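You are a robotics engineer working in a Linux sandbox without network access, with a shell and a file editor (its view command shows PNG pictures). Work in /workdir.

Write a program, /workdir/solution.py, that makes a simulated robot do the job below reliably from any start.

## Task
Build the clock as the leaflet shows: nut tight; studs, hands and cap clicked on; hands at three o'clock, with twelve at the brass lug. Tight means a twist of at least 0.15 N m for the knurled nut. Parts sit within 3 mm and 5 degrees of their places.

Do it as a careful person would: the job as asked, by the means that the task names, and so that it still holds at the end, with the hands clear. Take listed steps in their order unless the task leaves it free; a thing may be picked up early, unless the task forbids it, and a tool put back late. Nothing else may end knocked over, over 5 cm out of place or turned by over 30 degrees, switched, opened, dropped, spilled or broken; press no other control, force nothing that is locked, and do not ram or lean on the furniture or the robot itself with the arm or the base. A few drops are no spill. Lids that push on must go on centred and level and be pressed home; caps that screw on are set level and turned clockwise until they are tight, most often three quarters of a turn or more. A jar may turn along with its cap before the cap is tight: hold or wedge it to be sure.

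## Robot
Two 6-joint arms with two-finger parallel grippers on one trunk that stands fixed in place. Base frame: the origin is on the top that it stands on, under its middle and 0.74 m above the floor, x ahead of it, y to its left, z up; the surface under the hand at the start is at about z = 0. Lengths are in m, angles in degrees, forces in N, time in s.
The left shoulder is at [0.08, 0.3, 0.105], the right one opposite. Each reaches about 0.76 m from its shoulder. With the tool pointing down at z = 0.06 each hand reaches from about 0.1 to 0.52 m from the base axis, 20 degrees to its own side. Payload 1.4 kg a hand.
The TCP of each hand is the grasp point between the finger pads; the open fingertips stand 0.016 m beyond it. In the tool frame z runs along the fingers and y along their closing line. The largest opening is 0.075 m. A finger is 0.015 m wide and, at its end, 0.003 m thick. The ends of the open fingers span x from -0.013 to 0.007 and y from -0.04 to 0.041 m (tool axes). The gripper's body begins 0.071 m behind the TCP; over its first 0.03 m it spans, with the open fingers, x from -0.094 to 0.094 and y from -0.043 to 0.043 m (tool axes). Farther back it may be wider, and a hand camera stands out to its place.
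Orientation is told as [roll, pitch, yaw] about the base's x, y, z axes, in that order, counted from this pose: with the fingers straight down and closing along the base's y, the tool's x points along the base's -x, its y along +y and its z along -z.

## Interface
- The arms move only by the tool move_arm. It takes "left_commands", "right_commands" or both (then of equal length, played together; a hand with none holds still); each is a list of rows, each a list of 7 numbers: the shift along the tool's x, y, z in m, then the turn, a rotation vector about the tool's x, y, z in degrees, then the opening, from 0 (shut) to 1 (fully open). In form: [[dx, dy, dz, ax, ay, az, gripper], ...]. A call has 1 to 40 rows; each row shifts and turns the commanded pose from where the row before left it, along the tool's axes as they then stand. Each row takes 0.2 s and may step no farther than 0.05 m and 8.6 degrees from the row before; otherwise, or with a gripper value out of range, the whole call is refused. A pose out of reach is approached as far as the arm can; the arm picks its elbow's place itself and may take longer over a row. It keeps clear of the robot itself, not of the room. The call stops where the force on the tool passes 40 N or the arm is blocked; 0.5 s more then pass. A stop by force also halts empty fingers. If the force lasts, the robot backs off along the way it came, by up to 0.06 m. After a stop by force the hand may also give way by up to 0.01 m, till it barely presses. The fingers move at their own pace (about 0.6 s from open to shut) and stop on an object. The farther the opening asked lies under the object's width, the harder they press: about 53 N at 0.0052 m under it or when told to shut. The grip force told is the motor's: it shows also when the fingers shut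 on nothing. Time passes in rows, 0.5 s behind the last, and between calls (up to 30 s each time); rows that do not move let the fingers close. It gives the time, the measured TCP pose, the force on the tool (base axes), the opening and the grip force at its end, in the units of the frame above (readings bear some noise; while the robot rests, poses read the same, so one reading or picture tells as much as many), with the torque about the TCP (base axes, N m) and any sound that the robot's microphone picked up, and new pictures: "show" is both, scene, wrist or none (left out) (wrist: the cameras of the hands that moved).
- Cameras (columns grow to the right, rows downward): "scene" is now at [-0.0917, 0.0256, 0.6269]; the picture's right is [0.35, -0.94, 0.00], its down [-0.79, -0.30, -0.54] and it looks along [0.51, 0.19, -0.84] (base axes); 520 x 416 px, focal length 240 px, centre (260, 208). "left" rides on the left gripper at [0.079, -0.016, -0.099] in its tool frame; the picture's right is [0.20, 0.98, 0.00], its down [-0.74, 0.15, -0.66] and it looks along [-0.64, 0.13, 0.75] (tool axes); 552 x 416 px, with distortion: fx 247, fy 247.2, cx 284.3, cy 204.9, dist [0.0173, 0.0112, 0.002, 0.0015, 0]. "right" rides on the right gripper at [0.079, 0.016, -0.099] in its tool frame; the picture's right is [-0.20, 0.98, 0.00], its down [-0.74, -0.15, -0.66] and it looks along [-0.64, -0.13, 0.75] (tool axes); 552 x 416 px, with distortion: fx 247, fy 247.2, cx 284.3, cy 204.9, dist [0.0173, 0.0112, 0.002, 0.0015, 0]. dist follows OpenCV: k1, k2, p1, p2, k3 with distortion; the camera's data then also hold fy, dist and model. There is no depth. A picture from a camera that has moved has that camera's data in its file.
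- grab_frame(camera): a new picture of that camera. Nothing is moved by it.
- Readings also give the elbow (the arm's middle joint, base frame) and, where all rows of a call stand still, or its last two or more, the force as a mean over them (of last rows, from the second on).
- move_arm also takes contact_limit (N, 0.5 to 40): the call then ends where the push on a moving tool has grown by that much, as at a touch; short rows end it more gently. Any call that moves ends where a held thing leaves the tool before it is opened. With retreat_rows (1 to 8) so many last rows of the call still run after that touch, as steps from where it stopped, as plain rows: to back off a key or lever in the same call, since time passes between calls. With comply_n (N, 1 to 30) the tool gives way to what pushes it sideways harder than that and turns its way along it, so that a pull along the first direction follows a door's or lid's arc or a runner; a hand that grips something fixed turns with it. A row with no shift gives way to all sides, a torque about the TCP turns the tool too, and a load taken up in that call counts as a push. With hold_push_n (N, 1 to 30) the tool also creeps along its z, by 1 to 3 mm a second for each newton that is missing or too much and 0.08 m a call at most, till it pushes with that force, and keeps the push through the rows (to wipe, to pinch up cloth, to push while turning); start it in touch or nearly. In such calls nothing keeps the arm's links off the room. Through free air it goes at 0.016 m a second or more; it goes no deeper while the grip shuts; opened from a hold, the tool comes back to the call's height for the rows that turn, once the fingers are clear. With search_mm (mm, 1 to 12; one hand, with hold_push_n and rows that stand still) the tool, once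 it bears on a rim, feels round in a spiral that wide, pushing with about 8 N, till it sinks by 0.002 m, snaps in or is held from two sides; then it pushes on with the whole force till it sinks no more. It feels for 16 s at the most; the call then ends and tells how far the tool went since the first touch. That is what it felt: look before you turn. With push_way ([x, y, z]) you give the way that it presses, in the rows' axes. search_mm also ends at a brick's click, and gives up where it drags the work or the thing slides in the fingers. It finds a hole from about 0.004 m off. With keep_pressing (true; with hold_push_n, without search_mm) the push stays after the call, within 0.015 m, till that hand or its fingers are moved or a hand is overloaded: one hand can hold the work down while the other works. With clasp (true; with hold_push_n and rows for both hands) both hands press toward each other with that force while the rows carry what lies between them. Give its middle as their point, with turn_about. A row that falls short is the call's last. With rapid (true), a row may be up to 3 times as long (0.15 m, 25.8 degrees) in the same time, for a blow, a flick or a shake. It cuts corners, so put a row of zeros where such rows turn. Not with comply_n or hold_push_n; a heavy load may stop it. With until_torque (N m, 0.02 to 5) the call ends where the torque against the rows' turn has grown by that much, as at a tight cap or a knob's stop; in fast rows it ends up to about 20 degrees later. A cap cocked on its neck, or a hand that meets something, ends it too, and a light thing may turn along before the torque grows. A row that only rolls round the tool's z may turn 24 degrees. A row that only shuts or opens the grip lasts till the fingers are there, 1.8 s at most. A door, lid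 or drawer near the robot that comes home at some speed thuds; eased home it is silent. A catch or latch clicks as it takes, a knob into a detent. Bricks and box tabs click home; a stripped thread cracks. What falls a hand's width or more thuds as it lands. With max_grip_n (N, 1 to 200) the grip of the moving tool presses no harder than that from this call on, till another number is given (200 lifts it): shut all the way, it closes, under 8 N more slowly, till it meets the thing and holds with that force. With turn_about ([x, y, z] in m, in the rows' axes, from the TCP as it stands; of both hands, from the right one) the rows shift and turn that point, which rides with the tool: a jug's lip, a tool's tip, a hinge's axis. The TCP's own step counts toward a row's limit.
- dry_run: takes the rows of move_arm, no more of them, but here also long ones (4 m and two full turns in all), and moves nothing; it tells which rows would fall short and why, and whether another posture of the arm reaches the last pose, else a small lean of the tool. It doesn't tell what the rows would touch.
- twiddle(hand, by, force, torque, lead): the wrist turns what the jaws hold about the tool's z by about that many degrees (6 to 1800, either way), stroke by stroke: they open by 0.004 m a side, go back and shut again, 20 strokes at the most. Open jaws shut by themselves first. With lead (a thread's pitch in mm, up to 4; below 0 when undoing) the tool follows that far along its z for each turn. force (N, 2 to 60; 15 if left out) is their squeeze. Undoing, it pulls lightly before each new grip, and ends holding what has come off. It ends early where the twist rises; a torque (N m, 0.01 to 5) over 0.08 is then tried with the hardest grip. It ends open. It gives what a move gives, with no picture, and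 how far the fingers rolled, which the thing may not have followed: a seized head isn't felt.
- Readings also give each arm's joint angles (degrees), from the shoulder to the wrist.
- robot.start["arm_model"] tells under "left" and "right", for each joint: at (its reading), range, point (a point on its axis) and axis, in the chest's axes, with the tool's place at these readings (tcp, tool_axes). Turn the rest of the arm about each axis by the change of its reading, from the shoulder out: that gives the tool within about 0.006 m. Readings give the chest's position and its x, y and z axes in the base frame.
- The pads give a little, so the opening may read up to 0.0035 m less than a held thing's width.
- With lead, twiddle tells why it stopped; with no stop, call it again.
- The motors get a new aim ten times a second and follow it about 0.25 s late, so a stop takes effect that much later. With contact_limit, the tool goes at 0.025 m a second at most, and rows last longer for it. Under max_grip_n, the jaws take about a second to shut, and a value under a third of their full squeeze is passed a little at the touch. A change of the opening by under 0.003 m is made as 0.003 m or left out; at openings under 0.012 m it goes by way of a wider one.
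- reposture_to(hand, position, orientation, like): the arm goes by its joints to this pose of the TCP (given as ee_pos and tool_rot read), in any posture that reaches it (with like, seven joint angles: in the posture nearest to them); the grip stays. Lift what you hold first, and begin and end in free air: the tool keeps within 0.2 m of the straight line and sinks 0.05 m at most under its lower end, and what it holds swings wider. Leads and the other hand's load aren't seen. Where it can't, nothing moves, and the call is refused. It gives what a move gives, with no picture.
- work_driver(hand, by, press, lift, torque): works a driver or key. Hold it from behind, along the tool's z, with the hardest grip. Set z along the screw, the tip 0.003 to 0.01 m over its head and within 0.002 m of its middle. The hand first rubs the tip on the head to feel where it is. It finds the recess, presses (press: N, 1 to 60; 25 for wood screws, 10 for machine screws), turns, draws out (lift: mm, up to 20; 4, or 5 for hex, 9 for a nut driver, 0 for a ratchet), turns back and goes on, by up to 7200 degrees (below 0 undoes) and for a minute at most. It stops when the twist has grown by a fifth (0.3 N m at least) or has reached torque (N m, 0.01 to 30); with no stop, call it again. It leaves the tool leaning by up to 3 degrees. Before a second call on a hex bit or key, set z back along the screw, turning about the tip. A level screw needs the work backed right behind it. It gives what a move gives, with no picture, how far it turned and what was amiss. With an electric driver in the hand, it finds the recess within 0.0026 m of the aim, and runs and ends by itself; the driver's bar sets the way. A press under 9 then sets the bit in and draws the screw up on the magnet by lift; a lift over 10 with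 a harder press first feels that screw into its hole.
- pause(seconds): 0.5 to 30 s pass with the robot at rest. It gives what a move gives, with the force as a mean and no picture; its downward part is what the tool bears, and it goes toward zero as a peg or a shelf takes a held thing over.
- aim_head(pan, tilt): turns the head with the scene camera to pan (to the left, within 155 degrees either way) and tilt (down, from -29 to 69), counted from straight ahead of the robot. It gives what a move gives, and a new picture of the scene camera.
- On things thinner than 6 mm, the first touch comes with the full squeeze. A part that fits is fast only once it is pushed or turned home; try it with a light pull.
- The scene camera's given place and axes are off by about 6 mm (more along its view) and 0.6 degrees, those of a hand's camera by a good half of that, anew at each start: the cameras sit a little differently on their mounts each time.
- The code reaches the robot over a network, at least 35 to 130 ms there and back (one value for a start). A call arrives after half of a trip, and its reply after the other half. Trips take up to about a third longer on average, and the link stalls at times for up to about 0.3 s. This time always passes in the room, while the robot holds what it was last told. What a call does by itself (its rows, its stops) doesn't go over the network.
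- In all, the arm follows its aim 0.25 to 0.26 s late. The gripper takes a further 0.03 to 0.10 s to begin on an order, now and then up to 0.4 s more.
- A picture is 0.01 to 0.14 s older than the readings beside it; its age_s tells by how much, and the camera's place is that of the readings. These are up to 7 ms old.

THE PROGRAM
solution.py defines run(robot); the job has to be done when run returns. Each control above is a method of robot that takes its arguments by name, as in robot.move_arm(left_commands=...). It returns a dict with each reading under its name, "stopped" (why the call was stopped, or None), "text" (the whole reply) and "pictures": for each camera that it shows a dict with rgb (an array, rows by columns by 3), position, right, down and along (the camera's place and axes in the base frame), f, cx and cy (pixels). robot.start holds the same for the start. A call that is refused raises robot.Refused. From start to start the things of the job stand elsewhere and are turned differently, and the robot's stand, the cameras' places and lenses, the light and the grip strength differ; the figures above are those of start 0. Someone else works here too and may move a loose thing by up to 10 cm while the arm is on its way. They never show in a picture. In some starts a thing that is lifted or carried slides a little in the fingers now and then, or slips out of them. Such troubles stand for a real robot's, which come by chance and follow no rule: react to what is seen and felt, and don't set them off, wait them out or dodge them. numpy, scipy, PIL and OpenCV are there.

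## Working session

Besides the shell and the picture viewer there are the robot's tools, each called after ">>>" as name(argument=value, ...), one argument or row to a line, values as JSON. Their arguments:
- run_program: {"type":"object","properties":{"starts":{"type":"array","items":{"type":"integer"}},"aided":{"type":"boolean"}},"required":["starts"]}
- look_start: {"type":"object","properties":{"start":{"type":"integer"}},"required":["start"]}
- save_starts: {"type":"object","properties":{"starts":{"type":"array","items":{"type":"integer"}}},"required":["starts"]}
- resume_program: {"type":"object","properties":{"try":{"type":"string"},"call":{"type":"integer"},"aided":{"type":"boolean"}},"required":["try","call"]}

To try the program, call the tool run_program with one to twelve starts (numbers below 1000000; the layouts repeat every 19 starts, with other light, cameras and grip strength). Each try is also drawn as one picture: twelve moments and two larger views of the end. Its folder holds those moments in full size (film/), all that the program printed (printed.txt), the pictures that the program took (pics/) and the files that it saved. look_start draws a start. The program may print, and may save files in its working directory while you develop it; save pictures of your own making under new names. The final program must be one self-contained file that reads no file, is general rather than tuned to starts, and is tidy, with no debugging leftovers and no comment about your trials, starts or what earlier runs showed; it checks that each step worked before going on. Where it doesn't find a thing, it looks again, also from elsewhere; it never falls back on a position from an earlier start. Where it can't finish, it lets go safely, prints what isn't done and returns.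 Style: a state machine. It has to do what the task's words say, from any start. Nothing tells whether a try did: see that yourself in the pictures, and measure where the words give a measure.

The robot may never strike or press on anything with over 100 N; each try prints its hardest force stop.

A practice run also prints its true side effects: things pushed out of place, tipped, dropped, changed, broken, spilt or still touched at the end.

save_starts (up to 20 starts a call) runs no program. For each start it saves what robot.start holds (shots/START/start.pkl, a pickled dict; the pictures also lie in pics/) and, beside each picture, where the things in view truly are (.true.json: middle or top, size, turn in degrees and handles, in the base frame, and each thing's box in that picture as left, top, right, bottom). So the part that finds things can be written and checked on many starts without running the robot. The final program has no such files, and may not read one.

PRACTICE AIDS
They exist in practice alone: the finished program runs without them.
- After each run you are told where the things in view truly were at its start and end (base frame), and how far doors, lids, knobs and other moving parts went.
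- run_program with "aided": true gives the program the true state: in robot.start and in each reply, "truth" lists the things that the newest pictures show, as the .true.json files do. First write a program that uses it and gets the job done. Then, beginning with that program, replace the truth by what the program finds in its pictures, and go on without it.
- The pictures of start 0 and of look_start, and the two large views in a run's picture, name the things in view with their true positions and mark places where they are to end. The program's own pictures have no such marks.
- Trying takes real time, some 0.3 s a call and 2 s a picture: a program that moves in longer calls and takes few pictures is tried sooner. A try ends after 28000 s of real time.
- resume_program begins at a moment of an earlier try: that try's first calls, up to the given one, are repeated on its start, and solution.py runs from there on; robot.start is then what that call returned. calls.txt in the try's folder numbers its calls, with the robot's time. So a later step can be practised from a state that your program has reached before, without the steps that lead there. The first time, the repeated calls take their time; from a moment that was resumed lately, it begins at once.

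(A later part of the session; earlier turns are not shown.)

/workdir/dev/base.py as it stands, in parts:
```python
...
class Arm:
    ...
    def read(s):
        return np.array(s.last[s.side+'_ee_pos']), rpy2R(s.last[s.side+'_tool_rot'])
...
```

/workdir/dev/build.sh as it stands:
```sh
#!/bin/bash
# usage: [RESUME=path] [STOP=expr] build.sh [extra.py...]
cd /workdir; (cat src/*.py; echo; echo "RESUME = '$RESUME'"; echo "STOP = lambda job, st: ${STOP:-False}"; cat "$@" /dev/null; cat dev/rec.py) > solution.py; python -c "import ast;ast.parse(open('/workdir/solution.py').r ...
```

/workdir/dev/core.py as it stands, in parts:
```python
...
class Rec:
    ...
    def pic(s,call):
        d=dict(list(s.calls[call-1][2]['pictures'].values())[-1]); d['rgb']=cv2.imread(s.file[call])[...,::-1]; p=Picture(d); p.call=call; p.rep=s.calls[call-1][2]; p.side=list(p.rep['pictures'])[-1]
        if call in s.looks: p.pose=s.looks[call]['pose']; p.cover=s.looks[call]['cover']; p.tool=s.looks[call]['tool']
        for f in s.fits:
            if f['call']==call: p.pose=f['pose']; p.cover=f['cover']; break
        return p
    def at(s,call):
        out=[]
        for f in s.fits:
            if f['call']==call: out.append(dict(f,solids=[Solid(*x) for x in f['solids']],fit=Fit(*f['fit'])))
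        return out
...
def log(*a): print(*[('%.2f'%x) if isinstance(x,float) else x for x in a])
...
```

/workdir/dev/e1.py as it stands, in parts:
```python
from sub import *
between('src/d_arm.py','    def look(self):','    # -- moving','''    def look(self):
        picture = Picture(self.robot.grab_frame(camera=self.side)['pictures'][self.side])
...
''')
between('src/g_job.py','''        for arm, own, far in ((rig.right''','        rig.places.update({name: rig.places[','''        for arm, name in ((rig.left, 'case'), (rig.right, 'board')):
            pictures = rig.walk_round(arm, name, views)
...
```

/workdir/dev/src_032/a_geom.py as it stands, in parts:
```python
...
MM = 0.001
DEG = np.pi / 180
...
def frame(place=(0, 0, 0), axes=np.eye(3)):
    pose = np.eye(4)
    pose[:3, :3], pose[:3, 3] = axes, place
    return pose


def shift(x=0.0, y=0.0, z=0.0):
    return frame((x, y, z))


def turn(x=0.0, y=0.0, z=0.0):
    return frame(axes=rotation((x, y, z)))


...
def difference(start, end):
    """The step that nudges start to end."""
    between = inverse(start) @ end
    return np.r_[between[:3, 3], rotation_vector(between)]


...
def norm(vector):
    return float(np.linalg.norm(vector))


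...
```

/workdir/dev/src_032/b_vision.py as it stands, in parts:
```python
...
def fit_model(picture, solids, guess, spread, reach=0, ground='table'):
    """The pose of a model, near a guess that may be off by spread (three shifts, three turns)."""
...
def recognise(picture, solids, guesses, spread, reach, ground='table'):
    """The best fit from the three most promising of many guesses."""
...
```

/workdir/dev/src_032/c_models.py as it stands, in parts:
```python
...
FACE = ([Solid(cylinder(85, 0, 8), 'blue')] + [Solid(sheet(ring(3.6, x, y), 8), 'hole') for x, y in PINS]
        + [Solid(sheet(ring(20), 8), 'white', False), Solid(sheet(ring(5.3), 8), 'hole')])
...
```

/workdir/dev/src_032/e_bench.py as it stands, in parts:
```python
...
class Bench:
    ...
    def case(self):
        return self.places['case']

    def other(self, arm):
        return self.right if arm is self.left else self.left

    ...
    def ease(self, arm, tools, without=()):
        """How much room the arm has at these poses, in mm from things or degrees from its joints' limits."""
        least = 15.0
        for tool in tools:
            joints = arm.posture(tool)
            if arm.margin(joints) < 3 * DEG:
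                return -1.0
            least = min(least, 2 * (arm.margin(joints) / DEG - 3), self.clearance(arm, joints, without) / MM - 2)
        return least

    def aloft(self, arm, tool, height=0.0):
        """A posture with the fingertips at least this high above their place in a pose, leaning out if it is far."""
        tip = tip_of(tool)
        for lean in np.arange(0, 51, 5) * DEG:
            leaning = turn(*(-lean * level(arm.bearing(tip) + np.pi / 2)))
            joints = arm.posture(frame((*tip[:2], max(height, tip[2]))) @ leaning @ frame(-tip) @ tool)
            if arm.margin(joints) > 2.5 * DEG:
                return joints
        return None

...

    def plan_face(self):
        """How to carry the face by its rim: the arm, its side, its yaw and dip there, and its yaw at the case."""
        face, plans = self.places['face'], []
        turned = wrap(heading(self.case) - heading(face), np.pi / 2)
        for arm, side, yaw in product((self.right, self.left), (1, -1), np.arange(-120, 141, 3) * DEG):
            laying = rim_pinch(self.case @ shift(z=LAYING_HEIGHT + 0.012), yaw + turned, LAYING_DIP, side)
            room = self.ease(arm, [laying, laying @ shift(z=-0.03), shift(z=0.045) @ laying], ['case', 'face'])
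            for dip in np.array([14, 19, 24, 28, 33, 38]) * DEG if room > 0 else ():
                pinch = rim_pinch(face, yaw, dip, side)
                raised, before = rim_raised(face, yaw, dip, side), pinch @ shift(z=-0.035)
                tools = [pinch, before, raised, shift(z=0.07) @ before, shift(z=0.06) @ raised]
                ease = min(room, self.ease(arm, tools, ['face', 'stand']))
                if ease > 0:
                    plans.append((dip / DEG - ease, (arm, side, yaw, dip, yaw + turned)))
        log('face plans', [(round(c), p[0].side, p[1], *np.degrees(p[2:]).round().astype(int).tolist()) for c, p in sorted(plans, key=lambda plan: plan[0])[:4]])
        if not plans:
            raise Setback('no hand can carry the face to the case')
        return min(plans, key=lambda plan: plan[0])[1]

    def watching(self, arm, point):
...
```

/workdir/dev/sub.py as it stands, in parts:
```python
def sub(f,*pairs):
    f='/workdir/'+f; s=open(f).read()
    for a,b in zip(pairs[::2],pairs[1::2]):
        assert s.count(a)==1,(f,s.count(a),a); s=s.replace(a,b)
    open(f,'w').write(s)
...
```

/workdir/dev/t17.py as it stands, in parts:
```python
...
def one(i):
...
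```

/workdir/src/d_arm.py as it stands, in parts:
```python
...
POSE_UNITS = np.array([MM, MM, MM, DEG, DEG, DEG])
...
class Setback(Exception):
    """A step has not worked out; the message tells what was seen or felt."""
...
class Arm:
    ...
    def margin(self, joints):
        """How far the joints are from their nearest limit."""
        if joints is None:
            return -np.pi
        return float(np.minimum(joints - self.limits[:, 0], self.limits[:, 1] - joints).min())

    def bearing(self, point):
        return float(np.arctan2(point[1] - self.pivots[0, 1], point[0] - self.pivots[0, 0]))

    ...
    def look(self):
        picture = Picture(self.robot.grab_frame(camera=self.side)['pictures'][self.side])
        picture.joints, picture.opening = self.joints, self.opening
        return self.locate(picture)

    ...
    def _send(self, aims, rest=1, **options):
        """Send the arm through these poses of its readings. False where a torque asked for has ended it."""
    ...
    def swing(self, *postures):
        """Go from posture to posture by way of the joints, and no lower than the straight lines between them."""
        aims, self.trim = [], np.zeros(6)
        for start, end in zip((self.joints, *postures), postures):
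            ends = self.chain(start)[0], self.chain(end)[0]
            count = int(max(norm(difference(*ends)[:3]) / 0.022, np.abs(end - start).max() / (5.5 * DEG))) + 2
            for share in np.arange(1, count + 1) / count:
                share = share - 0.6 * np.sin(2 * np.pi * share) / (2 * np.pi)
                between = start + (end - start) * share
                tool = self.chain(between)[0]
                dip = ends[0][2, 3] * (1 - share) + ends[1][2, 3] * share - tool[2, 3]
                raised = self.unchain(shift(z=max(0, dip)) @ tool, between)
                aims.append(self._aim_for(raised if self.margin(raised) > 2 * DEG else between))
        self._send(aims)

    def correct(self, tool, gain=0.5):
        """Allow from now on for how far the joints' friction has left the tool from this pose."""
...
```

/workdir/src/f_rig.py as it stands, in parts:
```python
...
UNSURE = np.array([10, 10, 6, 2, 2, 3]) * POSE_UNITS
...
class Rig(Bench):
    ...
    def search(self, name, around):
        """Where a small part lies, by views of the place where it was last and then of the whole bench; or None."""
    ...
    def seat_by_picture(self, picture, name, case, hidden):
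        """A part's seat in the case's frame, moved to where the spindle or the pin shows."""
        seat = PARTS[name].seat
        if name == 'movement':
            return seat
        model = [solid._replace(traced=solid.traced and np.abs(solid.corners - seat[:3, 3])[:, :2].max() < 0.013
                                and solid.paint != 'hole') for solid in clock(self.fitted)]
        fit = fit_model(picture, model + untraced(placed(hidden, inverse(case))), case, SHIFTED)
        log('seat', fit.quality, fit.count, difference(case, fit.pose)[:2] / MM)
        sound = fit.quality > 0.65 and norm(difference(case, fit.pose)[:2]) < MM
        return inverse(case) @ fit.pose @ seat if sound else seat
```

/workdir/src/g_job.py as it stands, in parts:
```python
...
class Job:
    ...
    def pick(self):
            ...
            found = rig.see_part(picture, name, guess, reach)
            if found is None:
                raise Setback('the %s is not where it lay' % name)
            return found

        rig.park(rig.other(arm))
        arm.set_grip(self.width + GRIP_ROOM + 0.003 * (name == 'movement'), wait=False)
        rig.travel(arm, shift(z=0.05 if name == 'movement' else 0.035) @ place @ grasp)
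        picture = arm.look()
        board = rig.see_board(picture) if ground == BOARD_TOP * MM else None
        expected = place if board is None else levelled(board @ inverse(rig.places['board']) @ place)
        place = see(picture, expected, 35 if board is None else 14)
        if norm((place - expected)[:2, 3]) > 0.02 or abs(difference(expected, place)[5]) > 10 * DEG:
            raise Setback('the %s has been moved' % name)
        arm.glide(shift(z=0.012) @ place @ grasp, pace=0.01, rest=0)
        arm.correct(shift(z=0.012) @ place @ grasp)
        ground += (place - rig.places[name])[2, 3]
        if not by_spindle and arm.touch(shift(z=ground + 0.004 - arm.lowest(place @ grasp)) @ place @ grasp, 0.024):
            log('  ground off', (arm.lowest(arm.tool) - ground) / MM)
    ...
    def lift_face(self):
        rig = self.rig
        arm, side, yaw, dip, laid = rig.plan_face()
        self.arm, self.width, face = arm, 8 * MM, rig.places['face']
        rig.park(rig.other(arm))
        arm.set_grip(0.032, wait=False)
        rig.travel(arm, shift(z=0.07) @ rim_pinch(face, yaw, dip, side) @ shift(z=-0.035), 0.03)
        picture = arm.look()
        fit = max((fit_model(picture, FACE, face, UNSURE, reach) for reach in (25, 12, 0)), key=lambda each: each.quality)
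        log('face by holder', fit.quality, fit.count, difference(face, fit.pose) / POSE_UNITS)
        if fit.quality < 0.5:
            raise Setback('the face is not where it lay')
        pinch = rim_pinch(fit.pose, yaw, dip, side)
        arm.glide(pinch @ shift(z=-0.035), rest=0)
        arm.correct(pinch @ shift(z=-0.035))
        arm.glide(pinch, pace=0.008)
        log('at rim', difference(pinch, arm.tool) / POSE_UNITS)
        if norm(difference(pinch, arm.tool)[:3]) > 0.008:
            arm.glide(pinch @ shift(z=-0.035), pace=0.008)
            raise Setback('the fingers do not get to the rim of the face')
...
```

```bash
cd /workdir && grep -h -e TRANSIENT -e SETBACK -e "by holder" -e "find face" runs/036_*/log.txt | cut -c1-170
```

```text
[9] TRANSIENT left [29. 19. 85. 76. 90.  0.] [[0.1, -0.1], [0.1, -0.1]] [[0.0, 0.1, -0.0, -0.0]]
[15] TRANSIENT left [26. 12. 99. 70. 90. 66.] [[-0.1, -0.1], [-0.0, -0.1]] [[0.1, -0.0, -0.0, -0.0]]
[21] TRANSIENT left [ 33.  11.  99.  70.  90. -66.] [[-0.1, -0.2], [-0.1, -0.1]] [[0.1, 0.1, -0.0, 0.0]]
[27] TRANSIENT left [29. 15. 98. 67. 90. -0.] [[-0.0, -0.1], [-0.0, -0.1]] [[0.0, 0.0, 0.0, 0.0]]
[34] TRANSIENT right [ 62.   3. 103.  73.  90.   0.] [[-0.0, 0.0], [-0.0, -0.0]] [[-0.0, 0.0, 0.0, 0.0]]
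[40] TRANSIENT right [ 67.  -3. 114.  69.  90. -65.] [[-0.1, 0.0], [-0.1, 0.0]] [[0.0, 0.0, 0.0, 0.0]]
[46] TRANSIENT right [ 57.  -3. 115.  69.  90.  65.] [[-0.0, -0.0], [-0.0, -0.0]] [[0.0, 0.1, 0.1, 0.0]]
[52] TRANSIENT right [ 62.   0. 114.  65.  90.   0.] [[-0.0, 0.0], [-0.0, 0.0]] [[0.0, 0.0, 0.0, 0.0]]
[58] TRANSIENT right [57. 48. 37. 75. 87. -0.] [[0.1, 0.0], [0.1, 0.0]] [[0.1, -0.1, -0.0, -0.0]]
[65] TRANSIENT left [73. 32. 66. 81. 90.  4.] [[0.1, 0.1], [0.0, 0.0]] [[0.2, 0.2, 0.3, 0.1]]
[71] TRANSIENT left [ -1. -25. 129.  74.  91.  29.] [[-0.8, -0.4], [-0.0, -0.0]] [[0.2, 0.3, 0.1, 0.1]]
[77] TRANSIENT left [38. 49. 36. 82. 90.  4.] [[0.1, 0.2], [0.0, 0.1]] [[0.1, -0.1, 0.2, 0.0]]
[83] TRANSIENT left [ 43.  43.  54.  76.  91. -81.] [[-0.1, -0.2], [-0.1, -0.1]] [[0.1, 0.2, -0.1, 0.0]]
[106] TRANSIENT left [47. 34. 72. 72. 90. 32.] [[-0.1, -0.0], [-0.1, -0.0]] [[-0.0, -0.0, -0.0, -0.0]]
[128] TRANSIENT left [ 26.  17. 100.  60.  90.  29.] [[-0.4, 0.9], [-0.1, 0.0]] [[0.6, -0.3, 0.7, 0.2]]
[145] TRANSIENT left [-12. -11. 119.  70.  90.   4.] [[-0.0, 0.0], [-0.0, 0.0]] [[-0.2, -0.1, 0.1, 0.0]]
[145] find face 0.95 [258.3 357.5  32.3] [ 0.4  0.2 20. ] T<[256. 348.  34.] -70.0 0 [30. 38.]>
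[152] TRANSIENT right [ 78.  28. 108. -27.  94. -87.] [[-0.1, -0.0], [-0.1, -0.0]] [[0.1, -0.0, 0.0, 0.0]]
[152] face by holder 0.28 262 [-1.17 -2.66  2.02 -1.4   0.65  1.65]
[152] SETBACK face the face is not where it lay
[164] TRANSIENT left [-12. -10. 119.  70.  90.   3.] [[0.0, 0.1], [0.0, 0.1]] [[-0.0, -0.0, 0.1, -0.0]]
[164] find face 0.96 [258.4 356.8  32.2] [ 0.3  0.1 19.9] T<[256. 348.  34.] -70.0 0 [30. 38.]>
[171] TRANSIENT right [ 78.  28. 108. -27.  94. -88.] [[-0.1, -0.0], [-0.0, -0.0]] [[0.1, -0.0, -0.1, -0.0]]
[171] face by holder 0.28 262 [-1.43 -0.57  2.3  -1.39  0.98  1.33]
[171] SETBACK face the face is not where it lay
[183] TRANSIENT left [-13. -11. 119.  70.  90.   3.] [[0.0, 0.1], [-0.0, 0.1]] [[0.0, -0.1, 0.1, 0.0]]
[183] find face 0.95 [258.8 356.7  32.3] [ 0.3  0.2 19.9] T<[256. 348.  34.] -70.0 0 [30. 38.]>
[190] TRANSIENT right [ 78.  28. 108. -27.  94. -88.] [[-0.1, 0.0], [-0.0, -0.0]] [[0.0, -0.2, 0.0, -0.1]]
[190] face by holder 0.28 261 [-1.28 -1.34  2.58 -1.44  0.97  1.14]
[190] SETBACK face the face is not where it lay
[202] TRANSIENT left [-12. -11. 120.  70.  90.   4.] [[0.0, 0.1], [0.0, 0.1]] [[0.0, 0.0, 0.0, 0.0]]
[202] find face 0.93 [258.5 356.6  32.3] [ 0.4  0.1 19.8] T<[256. 348.  34.] -70.0 0 [30. 38.]>
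[209] TRANSIENT right [ 78.  28. 108. -27.  94. -87.] [[-0.1, 0.0], [-0.0, 0.0]] [[0.0, 0.0, -0.1, -0.0]]
[209] face by holder 0.28 263 [-1.37 -2.06  2.64 -1.37  0.98  2.02]
[209] SETBACK face the face is not where it lay
[221] TRANSIENT left [-12. -11. 119.  70.  90.   4.] [[0.0, 0.1], [-0.0, 0.1]] [[0.0, 0.0, 0.0, 0.0]]
[221] find face 0.93 [258.7 356.6  32.5] [ 0.4  0.2 19.8] T<[256. 348.  34.] -70.0 0 [30. 38.]>
[228] TRANSIENT right [ 78.  28. 108. -27.  94. -87.] [[-0.1, -0.0], [-0.0, -0.0]] [[0.1, -0.0, 0.0, -0.0]]
[228] face by holder 0.26 263 [-1.12 -3.14  2.78 -1.25  0.95  2.19]
[228] SETBACK face the face is not where it lay
[240] TRANSIENT left [-12. -11. 119.  70.  90.   4.] [[0.0, 0.0], [0.0, 0.0]] [[-0.1, -0.2, -0.2, 0.0]]
[240] find face 0.94 [258.4 356.7  32.2] [ 0.4  0.1 19.8] T<[256. 348.  34.] -70.0 0 [30. 38.]>
[247] TRANSIENT right [ 78.  27. 108. -27.  94. -87.] [[-0.1, 0.0], [-0.0, 0.0]] [[0.1, 0.1, 0.0, -0.0]]
[247] face by holder 0.26 261 [-1.86 -2.61  2.78 -1.48  0.57  1.88]
[247] SETBACK face the face is not where it lay
[259] TRANSIENT left [-12. -11. 119.  70.  90.   3.] [[0.0, 0.1], [0.0, 0.1]] [[-0.1, -0.1, -0.1, -0.0]]
[259] find face 0.93 [258.7 356.7  32.4] [ 0.4  0.1 19.8] T<[256. 348.  34.] -70.0 0 [30. 38.]>
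[266] TRANSIENT right [ 78.  27. 108. -27.  94. -87.] [[-0.1, 0.0], [-0.0, 0.0]] [[0.1, -0.0, -0.1, 0.0]]
[266] face by holder 0.28 261 [-1.17 -1.66  2.48 -1.43  0.94  1.39]
[266] SETBACK face the face is not where it lay
[9] TRANSIENT left [28. 18. 87. 76. 90. -0.] [[0.1, -0.1], [0.0, -0.1]] [[0.0, 0.0, 0.0, 0.0]]
[15] TRANSIENT left [ 24.  10. 100.  70.  90.  66.] [[0.0, -0.1], [0.0, -0.0]] [[-0.1, 0.0, 0.0, 0.0]]
[21] TRANSIENT left [ 32.  10. 100.  69.  90. -66.] [[-0.0, -0.1], [0.0, -0.1]] [[-0.0, 0.1, -0.1, 0.0]]
[27] TRANSIENT left [29. 14. 99. 67. 90. -0.] [[-0.1, 0.1], [-0.1, 0.1]] [[0.0, -0.1, -0.0, -0.0]]
[34] TRANSIENT right [50. 18. 86. 76. 90.  0.] [[-0.1, -0.1], [-0.0, -0.0]] [[-0.0, 0.1, -0.1, 0.0]]
[40] TRANSIENT right [ 54.  11. 100.  69.  90. -66.] [[-0.0, -0.1], [-0.0, -0.0]] [[-0.2, 0.1, 0.1, 0.0]]
[46] TRANSIENT right [ 46.  11. 100.  69.  90.  66.] [[0.0, -0.0], [0.0, -0.0]] [[-0.2, -0.1, -0.1, -0.0]]
[52] TRANSIENT right [50. 15. 98. 67. 90.  0.] [[-0.1, 0.0], [-0.1, -0.0]] [[0.0, 0.0, 0.0, 0.0]]
[58] TRANSIENT right [56. 56. 25. 84. 87. -3.] [[0.6, 4.9], [-0.0, 0.2]] [[-0.4, -1.3, -0.0, 0.5]]
[65] TRANSIENT left [60. 38. 56. 84. 89. -3.] [[0.0, 0.0], [0.0, 0.0]] [[0.1, -0.1, 0.1, 0.0]]
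[71] TRANSIENT left [36. 43. 48. 70. 90. -2.] [[-0.1, -0.1], [-0.1, -0.1]] [[0.0, 0.3, -0.1, -0.0]]
[78] TRANSIENT right [35. 61. 21. 82. 88. -3.] [[14.0, 84.9], [0.1, 0.8]] [[1.0, 2.4, 1.5, -1.6]]
[106] TRANSIENT left [ 58.  -1. 119.  64.  89. -40.] [[0.0, 0.2], [0.0, 0.0]] [[-0.0, 0.1, -0.0, 0.1]]
[125] TRANSIENT left [25. 21. 95. 66. 90. 22.] [[-0.1, 0.1], [-0.0, 0.1]] [[0.0, 0.0, 0.0, 0.0]]
[151] TRANSIENT left [-13.  10.  99.  74.  90.  -0.] [[-0.0, 0.0], [-0.0, 0.0]] [[-0.0, -0.0, -0.0, -0.0]]
[151] find face 0.99 [327.4 375.3  29.4] [  0.3   0.5 -15.6] T<[328. 367.  34.] -105.0 0 [30. 38.]>
[158] TRANSIENT right [ 81.  46.  78.  -8. 119. -79.] [[-0.0, -0.0], [-0.0, -0.0]] [[-0.2, -0.2, 0.1, -0.0]]
[158] face by holder 0.77 267 [  0.67 -11.12   0.94   0.41   0.95  -0.33]
[171] TRANSIENT left [28.  8. 88. 82. 90. -2.] [[-0.0, 0.1], [-0.0, 0.1]] [[0.0, 0.0, 0.0, 0.0]]
[199] TRANSIENT left [28. 18. 85. 79. 90. -2.] [[-0.0, 0.0], [-0.0, 0.0]] [[0.0, -0.1, 0.1, 0.0]]
[205] TRANSIENT left [49. 39. 66. 77. 89. -3.] [[0.1, 0.2], [0.1, 0.1]] [[-0.1, 0.1, 0.1, 0.1]]
[226] TRANSIENT left [28. 22. 85. 75. 89. -2.] [[-0.0, 0.0], [-0.0, 0.0]] [[0.0, 0.0, 0.0, 0.0]]
```

```bash
cd /workdir && grep -h -m1 "find face" runs/028_*/log.txt runs/032_*/log.txt runs/034_*/log.txt | sed -E 's/.*face ([0-9.]+) \[ *([0-9.]+) +([0-9.]+) +([0-9.]+) *\].*T<\[ *([0-9.]+) +([0-9.]+).*/\1 \2 \3 \4 \5 \6/' | awk '{printf "(%.0f,%.0f,%.0f) ", $2-$5,$3-$6,$4-30}'; echo; cd dev; cat > t34.py <<'E'
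from core import *
import re,multiprocessing as mp
def go(run):
    r=Rec(run); m=re.search(r'\[(\d+)\] face by holder',open(r.dir+'/log.txt').read())
    if not m: return run
    c=int(m.group(1)); p=r.pic(c); f=r.at(c)[0]; face=f['guess']; old=max((x['fit'] for x in r.at(c)),key=lambda x:x.quality)
    def new(face):
        guesses=[shift(x*MM,y*MM,z*MM)@face for x,y,z in product((-16,-8,0,8,16),(-16,-8,0,8,16),(-6,0,6))]
        return recognise(p,FACE,guesses,UNSURE,6)
    n=new(face); rng=np.random.default_rng(1)
    others=[new(shift(*rng.normal(0,[7*MM,7*MM,3*MM]))@n.pose@turn(*rng.normal(0,1*DEG,3))) for _ in range(3)]
    return '%s %s old %.2f %s new %.2f %s | %s'%(run,p.side,old.quality,(difference(face,old.pose)/POSE_UNITS).round(0)[:3],n.quality,(difference(face,n.pose)/POSE_UNITS).round(0),[(round(o.quality,2),round(norm(difference(n.pose,o.pose)[:3])/MM,1)) for o in others])
if __name__=='__main__':
    runs=[os.path.basename(d) for d in sorted(glob.glob('/workdir/runs/03[24]_*'))]
    with mp.Pool(2) as p:
        for l in p.map(go,runs): print(l)
E
time python t34.py
```

```text
(-0,5,-1) (-1,3,4) (-2,5,-0) (-2,2,-0) (0,8,0) (-2,7,-1) (-2,7,-1) (1,5,3) (1,5,0) (-2,12,3) (-1,1,-1) (1,2,4) (-2,8,1) (-1,7,-1) (-2,2,-1) (0,4,2) (1,3,-1) (-2,9,2) (-0,6,-1) (1,3,3) (-1,5,-1) (1,4,2) (1,6,1) (-0,5,-1) (0,6,2) (-2,7,-1) (-1,2,2) (2,9,3) (-2,3,-0) (-1,8,-0) (-1,7,-1) (-1,7,-1) (-2,9,1) 
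032_start19 right old 0.57 [  1. -12.   1.] new 0.57 [  1. -13.   1.   0.   1.  -1.] | [(0.57, 0.0), (0.58, 0.0), (0.58, 0.3)]
032_start20 right old 0.72 [-1. -8.  3.] new 0.72 [-1. -8.  3.  1.  0. -0.] | [(0.72, 0.0), (0.72, 0.1), (0.72, 0.0)]
032_start21 right old 0.65 [-1. -5.  1.] new 0.65 [-1. -5.  1.  1.  1. -0.] | [(0.66, 0.1), (0.65, 0.1), (0.65, 0.0)]
032_start22 right old 0.76 [ 1. -2. -2.] new 0.76 [ 1. -2. -2. -0. -0. -2.] | [(0.76, 0.1), (0.76, 0.0), (0.76, 0.1)]
032_start23 right old 0.68 [-3.  1.  4.] new 0.68 [-3.  0.  4.  2.  1.  0.] | [(0.69, 0.1), (0.68, 0.3), (0.69, 0.1)]
032_start24 right old 0.65 [ -0. -14.  -0.] new 0.65 [  0. -14.  -0.   0.   1.  -0.] | [(0.66, 0.3), (0.65, 0.2), (0.66, 0.0)]
032_start25 right old 0.88 [-1. -8.  1.] new 0.89 [-1. -8.  1. -0.  0. -0.] | [(0.88, 0.1), (0.88, 0.1), (0.89, 0.0)]
032_start26 right old 0.55 [ 0. -1. -2.] new 0.55 [ 1. -1. -2.  1.  0. -0.] | [(0.56, 0.1), (0.55, 0.2), (0.55, 0.1)]
032_start30 right old 0.97 [ 2. -7.  2.] new 0.97 [ 2. -7.  2. -0. -0. -1.] | [(0.97, 0.0), (0.97, 0.0), (0.97, 0.0)]
032_start35
032_start36 right old 0.71 [ 1. -9.  4.] new 0.73 [ 0. -8.  3.  0. -1. -2.] | [(0.7, 4.4), (0.71, 1.8), (0.71, 1.2)]
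032_start37 right old 0.72 [-10. -10.   2.] new 0.72 [-10. -10.   2.   1.  -1.  -1.] | [(0.7, 1.6), (0.71, 0.2), (0.71, 1.2)]
034_start20 right old 0.75 [-1. -5. -0.] new 0.75 [-1. -5. -0. -0.  1. -0.] | [(0.75, 0.0), (0.75, 0.1), (0.75, 0.1)]
034_start27 right old 0.70 [ 2. -6.  0.] new 0.70 [ 2. -6.  0.  0.  1. -1.] | [(0.7, 0.0), (0.7, 0.1), (0.7, 0.1)]
034_start28 right old 0.62 [ 3. -4.  1.] new 0.63 [ 3. -4.  2.  1. -0. -0.] | [(0.63, 0.2), (0.63, 6.0), (0.63, 3.3)]
034_start29 right old 0.83 [ 3. -1. -3.] new 0.83 [ 3. -1. -3. -0. -0. -1.] | [(0.83, 0.2), (0.83, 0.1), (0.83, 0.1)]
034_start31 right old 0.26 [-0. -2.  1.] new 0.63 [-18.  -9.  -4.   1.   0.  -1.] | [(0.63, 0.0), (0.63, 0.0), (0.63, 0.1)]
034_start32 right old 0.72 [ 0. -3.  0.] new 0.72 [ 0. -3.  0.  1.  0. -0.] | [(0.72, 0.2), (0.72, 0.2), (0.72, 0.2)]
034_start33 right old 0.77 [  0. -12.   1.] new 0.77 [  0. -12.   1.   0.   1.  -0.] | [(0.77, 0.0), (0.77, 0.1), (0.77, 0.2)]
034_start34 right old 0.60 [  2. -10.   4.] new 0.61 [  2. -10.   4.   2.   1.  -2.] | [(0.6, 0.3), (0.6, 0.2), (0.61, 0.0)]
034_start35 right old 0.78 [-1. -4.  1.] new 0.78 [-1. -4.  1.  1. -1. -1.] | [(0.78, 0.1), (0.78, 0.2), (0.78, 0.1)]
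034_start38 right old 0.58 [ -1. -12.   2.] new 0.60 [ -0. -13.   3.   1.   1.  -0.] | [(0.6, 0.7), (0.59, 0.2), (0.59, 0.6)]
real	0m18.013s
user	0m33.481s
sys	0m0.397s
```

```bash
cd /workdir && grep -v -e settle -e travel -e taken -e "\] mark" -e " touch " runs/034_start33/log.txt | awk '/SET_ON stud at 3/{f=1} f' | head -75 | grep -v -e "in hand" | cut -c1-170; for d in runs/03[24]_*; do echo -n "$(basename $d | cut -c1-3,10-): "; awk '/===== SET_ON/{if(n!="")printf "%s:%d ",n,c; n=$4 $6; c=0} / caught /{c++} END{printf "%s:%d\n",n,c}' $d/log.txt | sed -E 's/t=[0-9]+//g; s/movement/mv/g; s/washer/w/g; s/stud/s/g'; done
```

```text
[403] ===== SET_ON stud at 3 t=724
[405] clock 0.73 [ 0.44 -1.   -1.1   0.12  0.34 -0.34] T<[357. 151.  21.] -91.0 0 [ 0. 41.]>
[405] seat 0.98 14 [-0.26  0.13]
[410]   probed 3.42
[411] clock 0.71 [-0.22 -0.41 -1.18  0.26  0.35  0.05] T<[357. 151.  21.] -91.0 0 [ 0. 41.]>
[411]   held [-1.9 -0.2 21.7] [-179.8   -0.3 -175. ]
[413]   peck 7 h 0.07 at [1.01 0.23] [2.8, -2.0, 5.4]
[414] clock 0.69 [-0.67 -1.53 -1.15  0.24  0.25 -0.1 ] T<[357. 151.  21.] -91.0 0 [ 0. 41.]>
[414]   caught [1.71 1.31] spot [0. 0.] miss [1.01 0.23] aim [0. 0.]
[416]   peck 7 h -0.12 at [-0.86 -0.09] [1.6, -0.3, 5.5]
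[417] clock 0.68 [-0.78 -1.3  -1.01 -0.04  0.29 -0.35] T<[357. 151.  21.] -91.0 0 [ 0. 41.]>
[417]   caught [-0.16  0.05] spot [0. 0.] miss [-0.86 -0.09] aim [-0.71 -0.16]
[419]   peck 7 h -0.15 at [-0.54 -0.91] [1.7, -0.6, 5.9]
[420] clock 0.69 [-0.81 -1.28 -1.26  0.2   0.28  0.06] T<[357. 151.  21.] -91.0 0 [ 0. 41.]>
[420]   caught [-0.6 -0.7] spot [0.44 0.16] miss [-0.97 -1.07] aim [-0.32 -0.12]
[422]   peck 7 h 0.12 at [ 0.2  -1.18] [1.0, -1.3, 5.2]
[423] clock 0.70 [-0.55 -1.1  -1.    0.2   0.27  0.02] T<[357. 151.  21.] -91.0 0 [ 0. 41.]>
[423]   caught [-0.04 -1.25] spot [ 0.58 -0.13] miss [-0.38 -1.05] aim [0.12 0.36]
[425]   peck 7 h 0.01 at [-0.83  0.12] [1.3, -0.6, 5.0]
[426] clock 0.70 [-0.52 -0.64 -0.91 -0.    0.26 -0.02] T<[357. 151.  21.] -91.0 0 [ 0. 41.]>
[426]   caught [-0.95 -0.49] spot [0.16 0.52] miss [-0.99 -0.4 ] aim [0.29 0.83]
[428]   peck 7 h -0.08 at [ 0.44 -0.79] [1.6, -1.4, 4.8]
[429] clock 0.68 [-0.37 -0.34 -1.03  0.06  0.24 -0.01] T<[357. 151.  21.] -91.0 0 [ 0. 41.]>
[429]   caught [ 0.23 -1.36] spot [ 0.58 -0.13] miss [-0.14 -0.67] aim [0.74 1.01]
[431]   peck 7 h -0.11 at [-1.12  0.06] [2.0, -2.2, 5.4]
[432] clock 0.67 [-0.69 -0.55 -0.79 -0.14  0.29 -0.23] T<[357. 151.  21.] -91.0 0 [ 0. 41.]>
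[432]   caught [-0.7  -0.14] spot [-0.03  0.72] miss [-1.09 -0.66] aim [0.8  1.31]
[434]   peck 7 h 0.08 at [-0.12 -1.45] [2.7, -1.9, 3.9]
[435] clock 0.70 [-0.6  -1.43 -0.95  0.14  0.13 -0.05] T<[357. 151.  21.] -91.0 0 [ 0. 41.]>
[435]   caught [-0.08 -0.51] spot [ 0.58 -0.13] miss [-0.7  -1.32] aim [1.29 1.61]
[437]   peck 7 h 0.09 at [-0.57  1.25] [1.4, -0.7, 5.7]
[438] clock 0.69 [-0.43 -0.37 -0.55 -0.1   0.29 -0.12] T<[357. 151.  21.] -91.0 0 [ 0. 41.]>
[438]   SLID
[438]   held [-2.4  0.1 21.8] [-179.8   -0.5 -174.9]
[438]   caught [-0.13  0.46] spot [0.4 0.7] miss [-0.97  0.55] aim [1.61 2.2 ]
[440]   peck 7 h -0.24 at [ 0.94 -0.25] [1.4, -0.6, 4.2]
[441] clock 0.67 [-0.38 -0.62 -1.06  0.02  0.06 -0.18] T<[357. 151.  21.] -91.0 0 [ 0. 41.]>
[441]   caught [ 1.  -0.3] spot [ 0.76 -0.35] miss [0.18 0.1 ] aim [2.05 1.95]
[443]   peck 7 h -0.53 at [ 0.46 -1.2 ] [2.2, -0.4, 4.7]
[444] clock 0.68 [-0.8  -1.42 -1.29  0.07  0.14 -0.09] T<[357. 151.  21.] -91.0 0 [ 0. 41.]>
[444]   caught [ 0.78 -0.4 ] spot [-0.66  0.72] miss [ 1.13 -1.91] aim [1.97 1.91]
[446]   peck 7 h -0.40 at [0.66 1.01] [0.9, 0.1, 3.7]
[447] clock 0.68 [-0.68 -0.73 -0.96 -0.03  0.25 -0.27] T<[357. 151.  21.] -91.0 0 [ 0. 41.]>
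[447]   caught [0.83 0.66] spot [0.67 0.74] miss [-0.01  0.26] aim [1.46 2.77]
[449]   peck 7 h -0.34 at [-0.82  0.75] [2.2, -1.0, 5.3]
[450] clock 0.68 [-0.93 -1.55 -1.18  0.16  0.13 -0.37] T<[357. 151.  21.] -91.0 0 [ 0. 41.]>
[450]   caught [-0.28  1.49] spot [-0.95  0.78] miss [ 0.13 -0.04] aim [1.46 2.65]
[452]   peck 7 h -0.11 at [-1.64  0.36] [1.0, 0.2, 5.4]
[453] clock 0.67 [-1.13 -1.62 -0.6  -0.06  0.29 -0.2 ] T<[357. 151.  21.] -91.0 0 [ 0. 41.]>
[453]   caught [-1.46  0.68] spot [-0.96  0.49] miss [-0.68 -0.13] aim [1.4  2.67]
[453] SETBACK stud at 3 the stud at 3 does not go on
[453] ===== RECOVER stud at 3 t=770
[453] recover left tip [331.5  90.9  46.2] F [1.0, 0.2, 5.4] T [-0.02, -0.06, -0.03] open 12.8 50.00
[454] ===== HAND_OVER stud at 3 t=772
[459] put left tip [176.7 119.1   7.5] F [0.7, -0.3, 6.3] T [-0.02, 0.02, -0.02] open 12.8 50.00
[462] ===== PICK stud at 3 t=782
[464] see stud at 3 1.00 36 [ 1.1  -3.56  0.03 -0.    0.    0.39] T<[176. 118.   6.] -62.0 0 [ 0. 11.]>
[469]   ground off 2.27
[470] see stud at 3 0.89 45 [-1.06 -0.93 -0.02 -0.   -0.   -0.78] T<[176. 118.   6.] -62.0 0 [ 0. 11.]>
03219: mv:1 w:1 nut:0 s12:0 s3:1 s6:0 s9:1 hour:2 minute:6 cap:0
03220: mv:15 w:1 nut:0 s12:0 s3:0 s3:0 s3:0 s3:0 s3:0 s3:0 s3:0
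03221: mv:3 w:1 nut:0 s12:2 s3:1 s6:1 s9:1 hour:1 minute:1 cap:1
03222: mv:2 w:0 nut:0 s12:1 s3:1 s6:1 s9:2 hour:4 minute:1 cap:4
03223: mv:0 w:0 nut:1 s12:3 s3:3 s6:3 s9:1 hour:2 minute:3 cap:2
03224: mv:2 w:0 nut:0 s12:2 s3:2 s6:3 s9:1 hour:1 minute:1 cap:0
03225: mv:3 w:2 nut:0 s12:1 s3:10 s6:2 s9:2 hour:0 minute:2 cap:3
03226: mv:1 w:0 nut:0 s12:1 s3:1 s6:5 s9:1 hour:0 minute:0 cap:5
03230: mv:3 w:0 nut:0 s12:1 s3:2 s6:2 s9:1 hour:1 minute:0 cap:0
03235: mv:30 mv:30 mv:30 mv:0
03236: mv:7 w:0 nut:0 s12:2 s3:2 s6:1 s9:1 hour:2 minute:1 cap:1
03237: mv:30 mv:6 w:0 nut:0 s12:2 s3:2 s6:2 s9:1 hour:3 minute:2 cap:2
03420: mv:0 mv:20 w:0 w:4 nut:0 s12:2 s3:14 s3:1 s6:11 s9:0 hour:4 minute:3 cap:2
03427: mv:3 w:0 nut:0 s12:2 s3:1 s6:2 s9:2 hour:2 minute:1 cap:1
03428: mv:2 w:1 nut:0 s12:1 s3:2 s6:1 s9:1 hour:0 minute:3 cap:0
03429: mv:1 w:2 nut:1 s12:1 s3:1 s6:1 s9:1 hour:0 minute:3 cap:0
03431: mv:3
03432: mv:3 w:1 nut:0 s12:1 s3:1 s6:3 s9:1 hour:4 minute:3 cap:1
03433: mv:3 w:1 nut:0 s12:1 s3:14 s3:1 s6:0 s9:1 hour:4 minute:1 cap:1
03434: mv:0 w:0 nut:0 s12:1 s3:3 s6:3 s9:0 hour:2 minute:1 cap:1
03435: mv:5 w:0 nut:0 s12:1 s3:9 s6:3 s9:0 hour:2 minute:1 cap:3
03438: mv:2 w:0 nut:0 s12:6 s3:3 s6:6 s9:1 hour:1 minute:2 cap:0
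```

```bash
cd /workdir/dev && cat > e2.py <<'E'
from sub import *
sub('src/d_arm.py','''    def bearing(self, point):''','''    def leeway(self, joints):
        """The same for planning: the elbow is to stay bent, since an arm stretched out sways."""
        return -np.pi if joints is None else min(self.margin(joints), joints[2] - 27 * DEG)

    def bearing(self, point):''',
'''        self._send(aims)

    def correct''','''        self._send(aims, rest=6 if postures[-1][2] < 40 * DEG else 1)

    def correct''')
sub('src/e_bench.py','''            if arm.margin(joints) < 3 * DEG:
                return -1.0
            least = min(least, 2 * (arm.margin(joints) / DEG - 3),''','''            if arm.leeway(joints) < 3 * DEG:
                return -1.0
            least = min(least, 2 * (arm.leeway(joints) / DEG - 3),''','if arm.margin(joints) > 2.5 * DEG:','if arm.leeway(joints) > 2.5 * DEG:',
'''    def plan_face(self):
        """How to carry the face by its rim: the arm, its side, its yaw and dip there, and its yaw at the case."""''',
'''    def plan_face(self, attempt):
        """How to carry the face by its rim: the arm, its side, its yaw and dip there, and its yaw at the case.
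        Each attempt comes from another side, as long as there is one."""''',
'''        return min(plans, key=lambda plan: plan[0])[1]
''','''        distinct = []
        for _, plan in sorted(plans, key=lambda each: each[0]):
            if all(plan[:2] != other[:2] or abs(plan[2] - other[2]) > 14 * DEG for other in distinct):
                distinct.append(plan)
        return distinct[attempt // 2 % len(distinct)]
''')
sub('src/e_bench.py','Each attempt comes from another side, as long as there is one.','Every second attempt comes from another side, where there is one.')
sub('src/g_job.py','rig.plan_face()','rig.plan_face(len(self.setbacks))',
'''        picture = arm.look()
        fit = max((fit_model(picture, FACE, face, UNSURE, reach) for reach in (25, 12, 0)), key=lambda each: each.quality)
''','''        offsets = np.array(list(product(range(-16, 17, 8), range(-16, 17, 8), (-6, 0, 6)))) * MM
        fit = recognise(arm.look(), FACE, [frame(offset) @ face for offset in offsets], UNSURE, 6)
''','''        if fit.quality < 0.5:
            raise Setback('the face is not where it lay')''','''        if fit.quality < 0.42:
            raise Setback('the face is not where it lay')''')
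E
python e2.py; cat t17.py; sed -i 's/plan_face()/plan_face(0)/' t17.py; time python t17.py 2>&1 | cut -c1-250 | tail -45
```

```text
import core
from core import *
from layouts import layout
import time
from multiprocessing import Pool
def bench(i):
    d=layout(i); b=Bench(FakeRobot(i))
    def P(n,z=0,dy=90,dx=0): t=d[n]; return shift(*t['centre'][:2],z)@turn(z=(t['yaw']+dy)*DEG)@shift(dx)
    b.places=dict(case=P('clock case',dx=-.02),board=P('peg board',dy=0),face=P('poured clock face',.03),stand=P('poured clock face'),movement=P('clock movement',dx=.004),leaflet=P('clock leaflet',dx=-.0965))
    b.places.update({n:b.places['board']@p.stock for n,p in PARTS.items() if p.stock is not None})
    return b
def one(i):
    out=[]; core.log=lambda *a: out.append(' '.join(map(str,a)))
    b=bench(i); t0=time.time(); s=''
    for n in PARTS:
        try:
            if n=='face': b.plan_face()
            else:
                arm,g,h=b.plan_pick(n); s+=' %s:%s%s%s'%(n[:4],arm.side[0],'' if h is None else '>',('%.0f'%(180-tilt(g)/DEG)) if tilt(g)<179*DEG else '')
                if n=='movement' and h is not None: s+=str((h[:2,3]/MM).round())
        except Setback as e: s+=' [%s]'%e
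        b.fitted.append(n); b.places.pop(n,None)
    return '%d %s %.0fs\n     %s'%(i,s,time.time()-t0,out)
if __name__=="__main__":
    for r in Pool(4).imap(one,range(19)): print(r[:260])
0  move:r>[330.   0.] wash:l nut:l stud:l stud:l stud:l stud:r> hour:l minu:r> cap:r> 9s
     ["face plans [(11, 'right', -1, 90, 24, 89), (12, 'right', 1, 114, 24, 113), (12, 'right', -1, 93, 24, 92), (13, 'right', 1, 111, 28, 110)]"]
1  move:r>[190. 120.] wash:l nut:l stud:l stud:l stud:l stud:l hour:l minu:r> cap:r> 10s
     ["face plans [(15, 'right', -1, 54, 28, 46), (15, 'right', -1, 54, 24, 46), (16, 'right', -1, 57, 19, 49), (18, 'right', -1, 54, 33, 46)]"]
2  move:r>[150. 130.] wash:l nut:l stud:l stud:l stud:l stud:l hour:l minu:r> cap:l 9s
     ["face plans [(13, 'right', -1, 54, 19, 43), (17, 'right', 1, 99, 28, 88), (18, 'right', -1, 78, 24, 67), (18, 'right', -1, 54, 24, 43)]"]
3  move:l>20[240. -65.] wash:r> nut:r> stud:l stud:r> stud:r> stud:r> hour:r> minu:r> cap:r> 11s
     ["face plans [(9, 'right', 1, 72, 14, 61), (9, 'right', 1, 75, 14, 64), (10, 'right', 1, 75, 19, 64), (12, 'right', 1, 78, 24, 67)]"]
4  move:r>[150. 130.] wash:l nut:l stud:l stud:l stud:l stud:l hour:l minu:r> cap:l 10s
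     ["face plans [(14, 'right', -1, 54, 28, 54), (15, 'right', -1, 54, 24, 54), (16, 'right', -1, 57, 19, 57), (18, 'right', -1, 78, 33, 78)]"]
5  move:r>10[150. 130.] wash:l nut:l stud:l stud:l stud:l stud:l hour:l minu:r> cap:l 10s
     ["face plans [(9, 'right', -1, 84, 24, 83), (10, 'right', -1, 84, 19, 83), (11, 'right', -1, 81, 19, 80), (11, 'right', -1, 84, 14, 83)]"]
6  move:r>[190. 120.] wash:l nut:l stud:l stud:l stud:l stud:r> hour:l minu:r> cap:r> 10s
     ["face plans [(19, 'right', 1, 90, 33, 80), (19, 'right', -1, 60, 33, 50), (21, 'right', 1, 36, 24, 26), (21, 'right', 1, 36, 28, 26)]"]
7  move:r>[145. 100.] wash:r> nut:r> stud:l stud:l stud:r> stud:r> hour:r> minu:r>10 cap:r> 7s
     ["face plans [(22, 'right', -1, 102, 24, 90), (24, 'right', -1, 102, 28, 90), (29, 'right', 1, 84, 33, 72), (30, 'right', 1, 87, 38, 75)]"]
8  move:r>[140. 130.] wash:l nut:r> stud:l stud:l stud:l stud:r> hour:l minu:r> cap:r> 7s
     ["face plans [(13, 'right', -1, 93, 28, 94), (16, 'right', -1, 96, 24, 97), (17, 'right', -1, 90, 28, 91), (18, 'right', -1, 93, 24, 94)]"]
9  move:r>[190. 120.] wash:l nut:r> stud:l stud:l stud:l stud:l hour:l minu:r> cap:r> 9s
     ["face plans [(12, 'right', -1, 60, 19, 70), (15, 'right', -1, 60, 24, 70), (15, 'right', -1, 57, 19, 67), (15, 'right', -1, 57, 24, 67)]"]
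10  move:r>[250. -30.] wash:r> nut:r> stud:l stud:r> stud:r> stud:r> hour:r> minu:r> cap:r> 9s
     ["face plans [(-1, 'right', 1, 57, 14, 72), (1, 'right', 1, 60, 14, 75), (4, 'right', 1, 54, 14, 69), (4, 'right', 1, 57, 19, 72)]"]
11  move:r>20[190. 120.] wash:l nut:l stud:l stud:l stud:l stud:r> hour:l minu:r> cap:r> 10s
     ["face plans [(3, 'right', 1, 24, 14, 33), (6, 'right', 1, 27, 14, 36), (8, 'right', -1, 42, 19, 51), (10, 'right', -1, 42, 24, 51)]"]
12  move:l>[325.   0.] wash:l nut:l stud:l stud:l stud:l stud:l hour:l minu:r> cap:l 9s
     ["face plans [(15, 'right', -1, 99, 28, 79), (15, 'right', -1, 75, 24, 55), (15, 'right', -1, 75, 28, 55), (16, 'right', -1, 78, 19, 58)]"]
13  move:r>[190. 120.] wash:l nut:l stud:l stud:l stud:l stud:l hour:l minu:r> cap:r> 9s
     ["face plans [(18, 'right', 1, 93, 33, 82), (19, 'right', -1, 63, 33, 52), (19, 'right', 1, 39, 28, 28), (20, 'right', -1, 66, 33, 55)]"]
14  move:r>20[190. 120.] wash:l nut:l stud:l stud:l stud:l stud:l hour:l minu:r> cap:r> 10s
     ["face plans [(10, 'right', -1, 57, 19, 72), (12, 'right', -1, 54, 19, 69), (13, 'right', -1, 81, 28, 96), (14, 'right', -1, 78, 28, 93)]"]
15  move:r>[140. 130.] wash:l nut:l stud:l stud:l stud:l stud:l hour:l minu:r> cap:r> 8s
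     ["face plans [(13, 'right', -1, 78, 28, 91), (15, 'right', -1, 81, 28, 94), (16, 'right', -1, 78, 24, 91), (17, 'right', -1, 75, 28, 88)]"]
16  move:r>[190. 120.] wash:l nut:l stud:l stud:l stud:r> stud:r> hour:l minu:r> cap:r> 7s
     ["face plans [(17, 'right', 1, 93, 28, 64), (19, 'right', 1, 90, 28, 61), (20, 'right', 1, 87, 28, 58), (20, 'right', 1, 96, 28, 67)]"]
17  move:r>[190. 120.] wash:l nut:r> stud:l stud:l stud:r> stud:r> hour:r> minu:r> cap:r> 6s
     ["face plans [(13, 'right', -1, 93, 28, 81), (13, 'right', -1, 96, 28, 84), (13, 'right', -1, 96, 24, 84), (15, 'right', -1, 99, 24, 87)]"]
18  move:r>[340.   5.] wash:l nut:l stud:l stud:l stud:l stud:l hour:l minu:r> cap:l 5s
     ["face plans [(15, 'right', 1, 114, 28, 88), (17, 'right', 1, 111, 28, 85), (18, 'right', -1, 87, 24, 61), (19, 'right', 1, 114, 24, 88)]"]
real	0m43.671s
user	1m25.532s
sys	0m0.285s
```

```bash
cd /workdir && dev/build.sh
```

```text
(no output)
```

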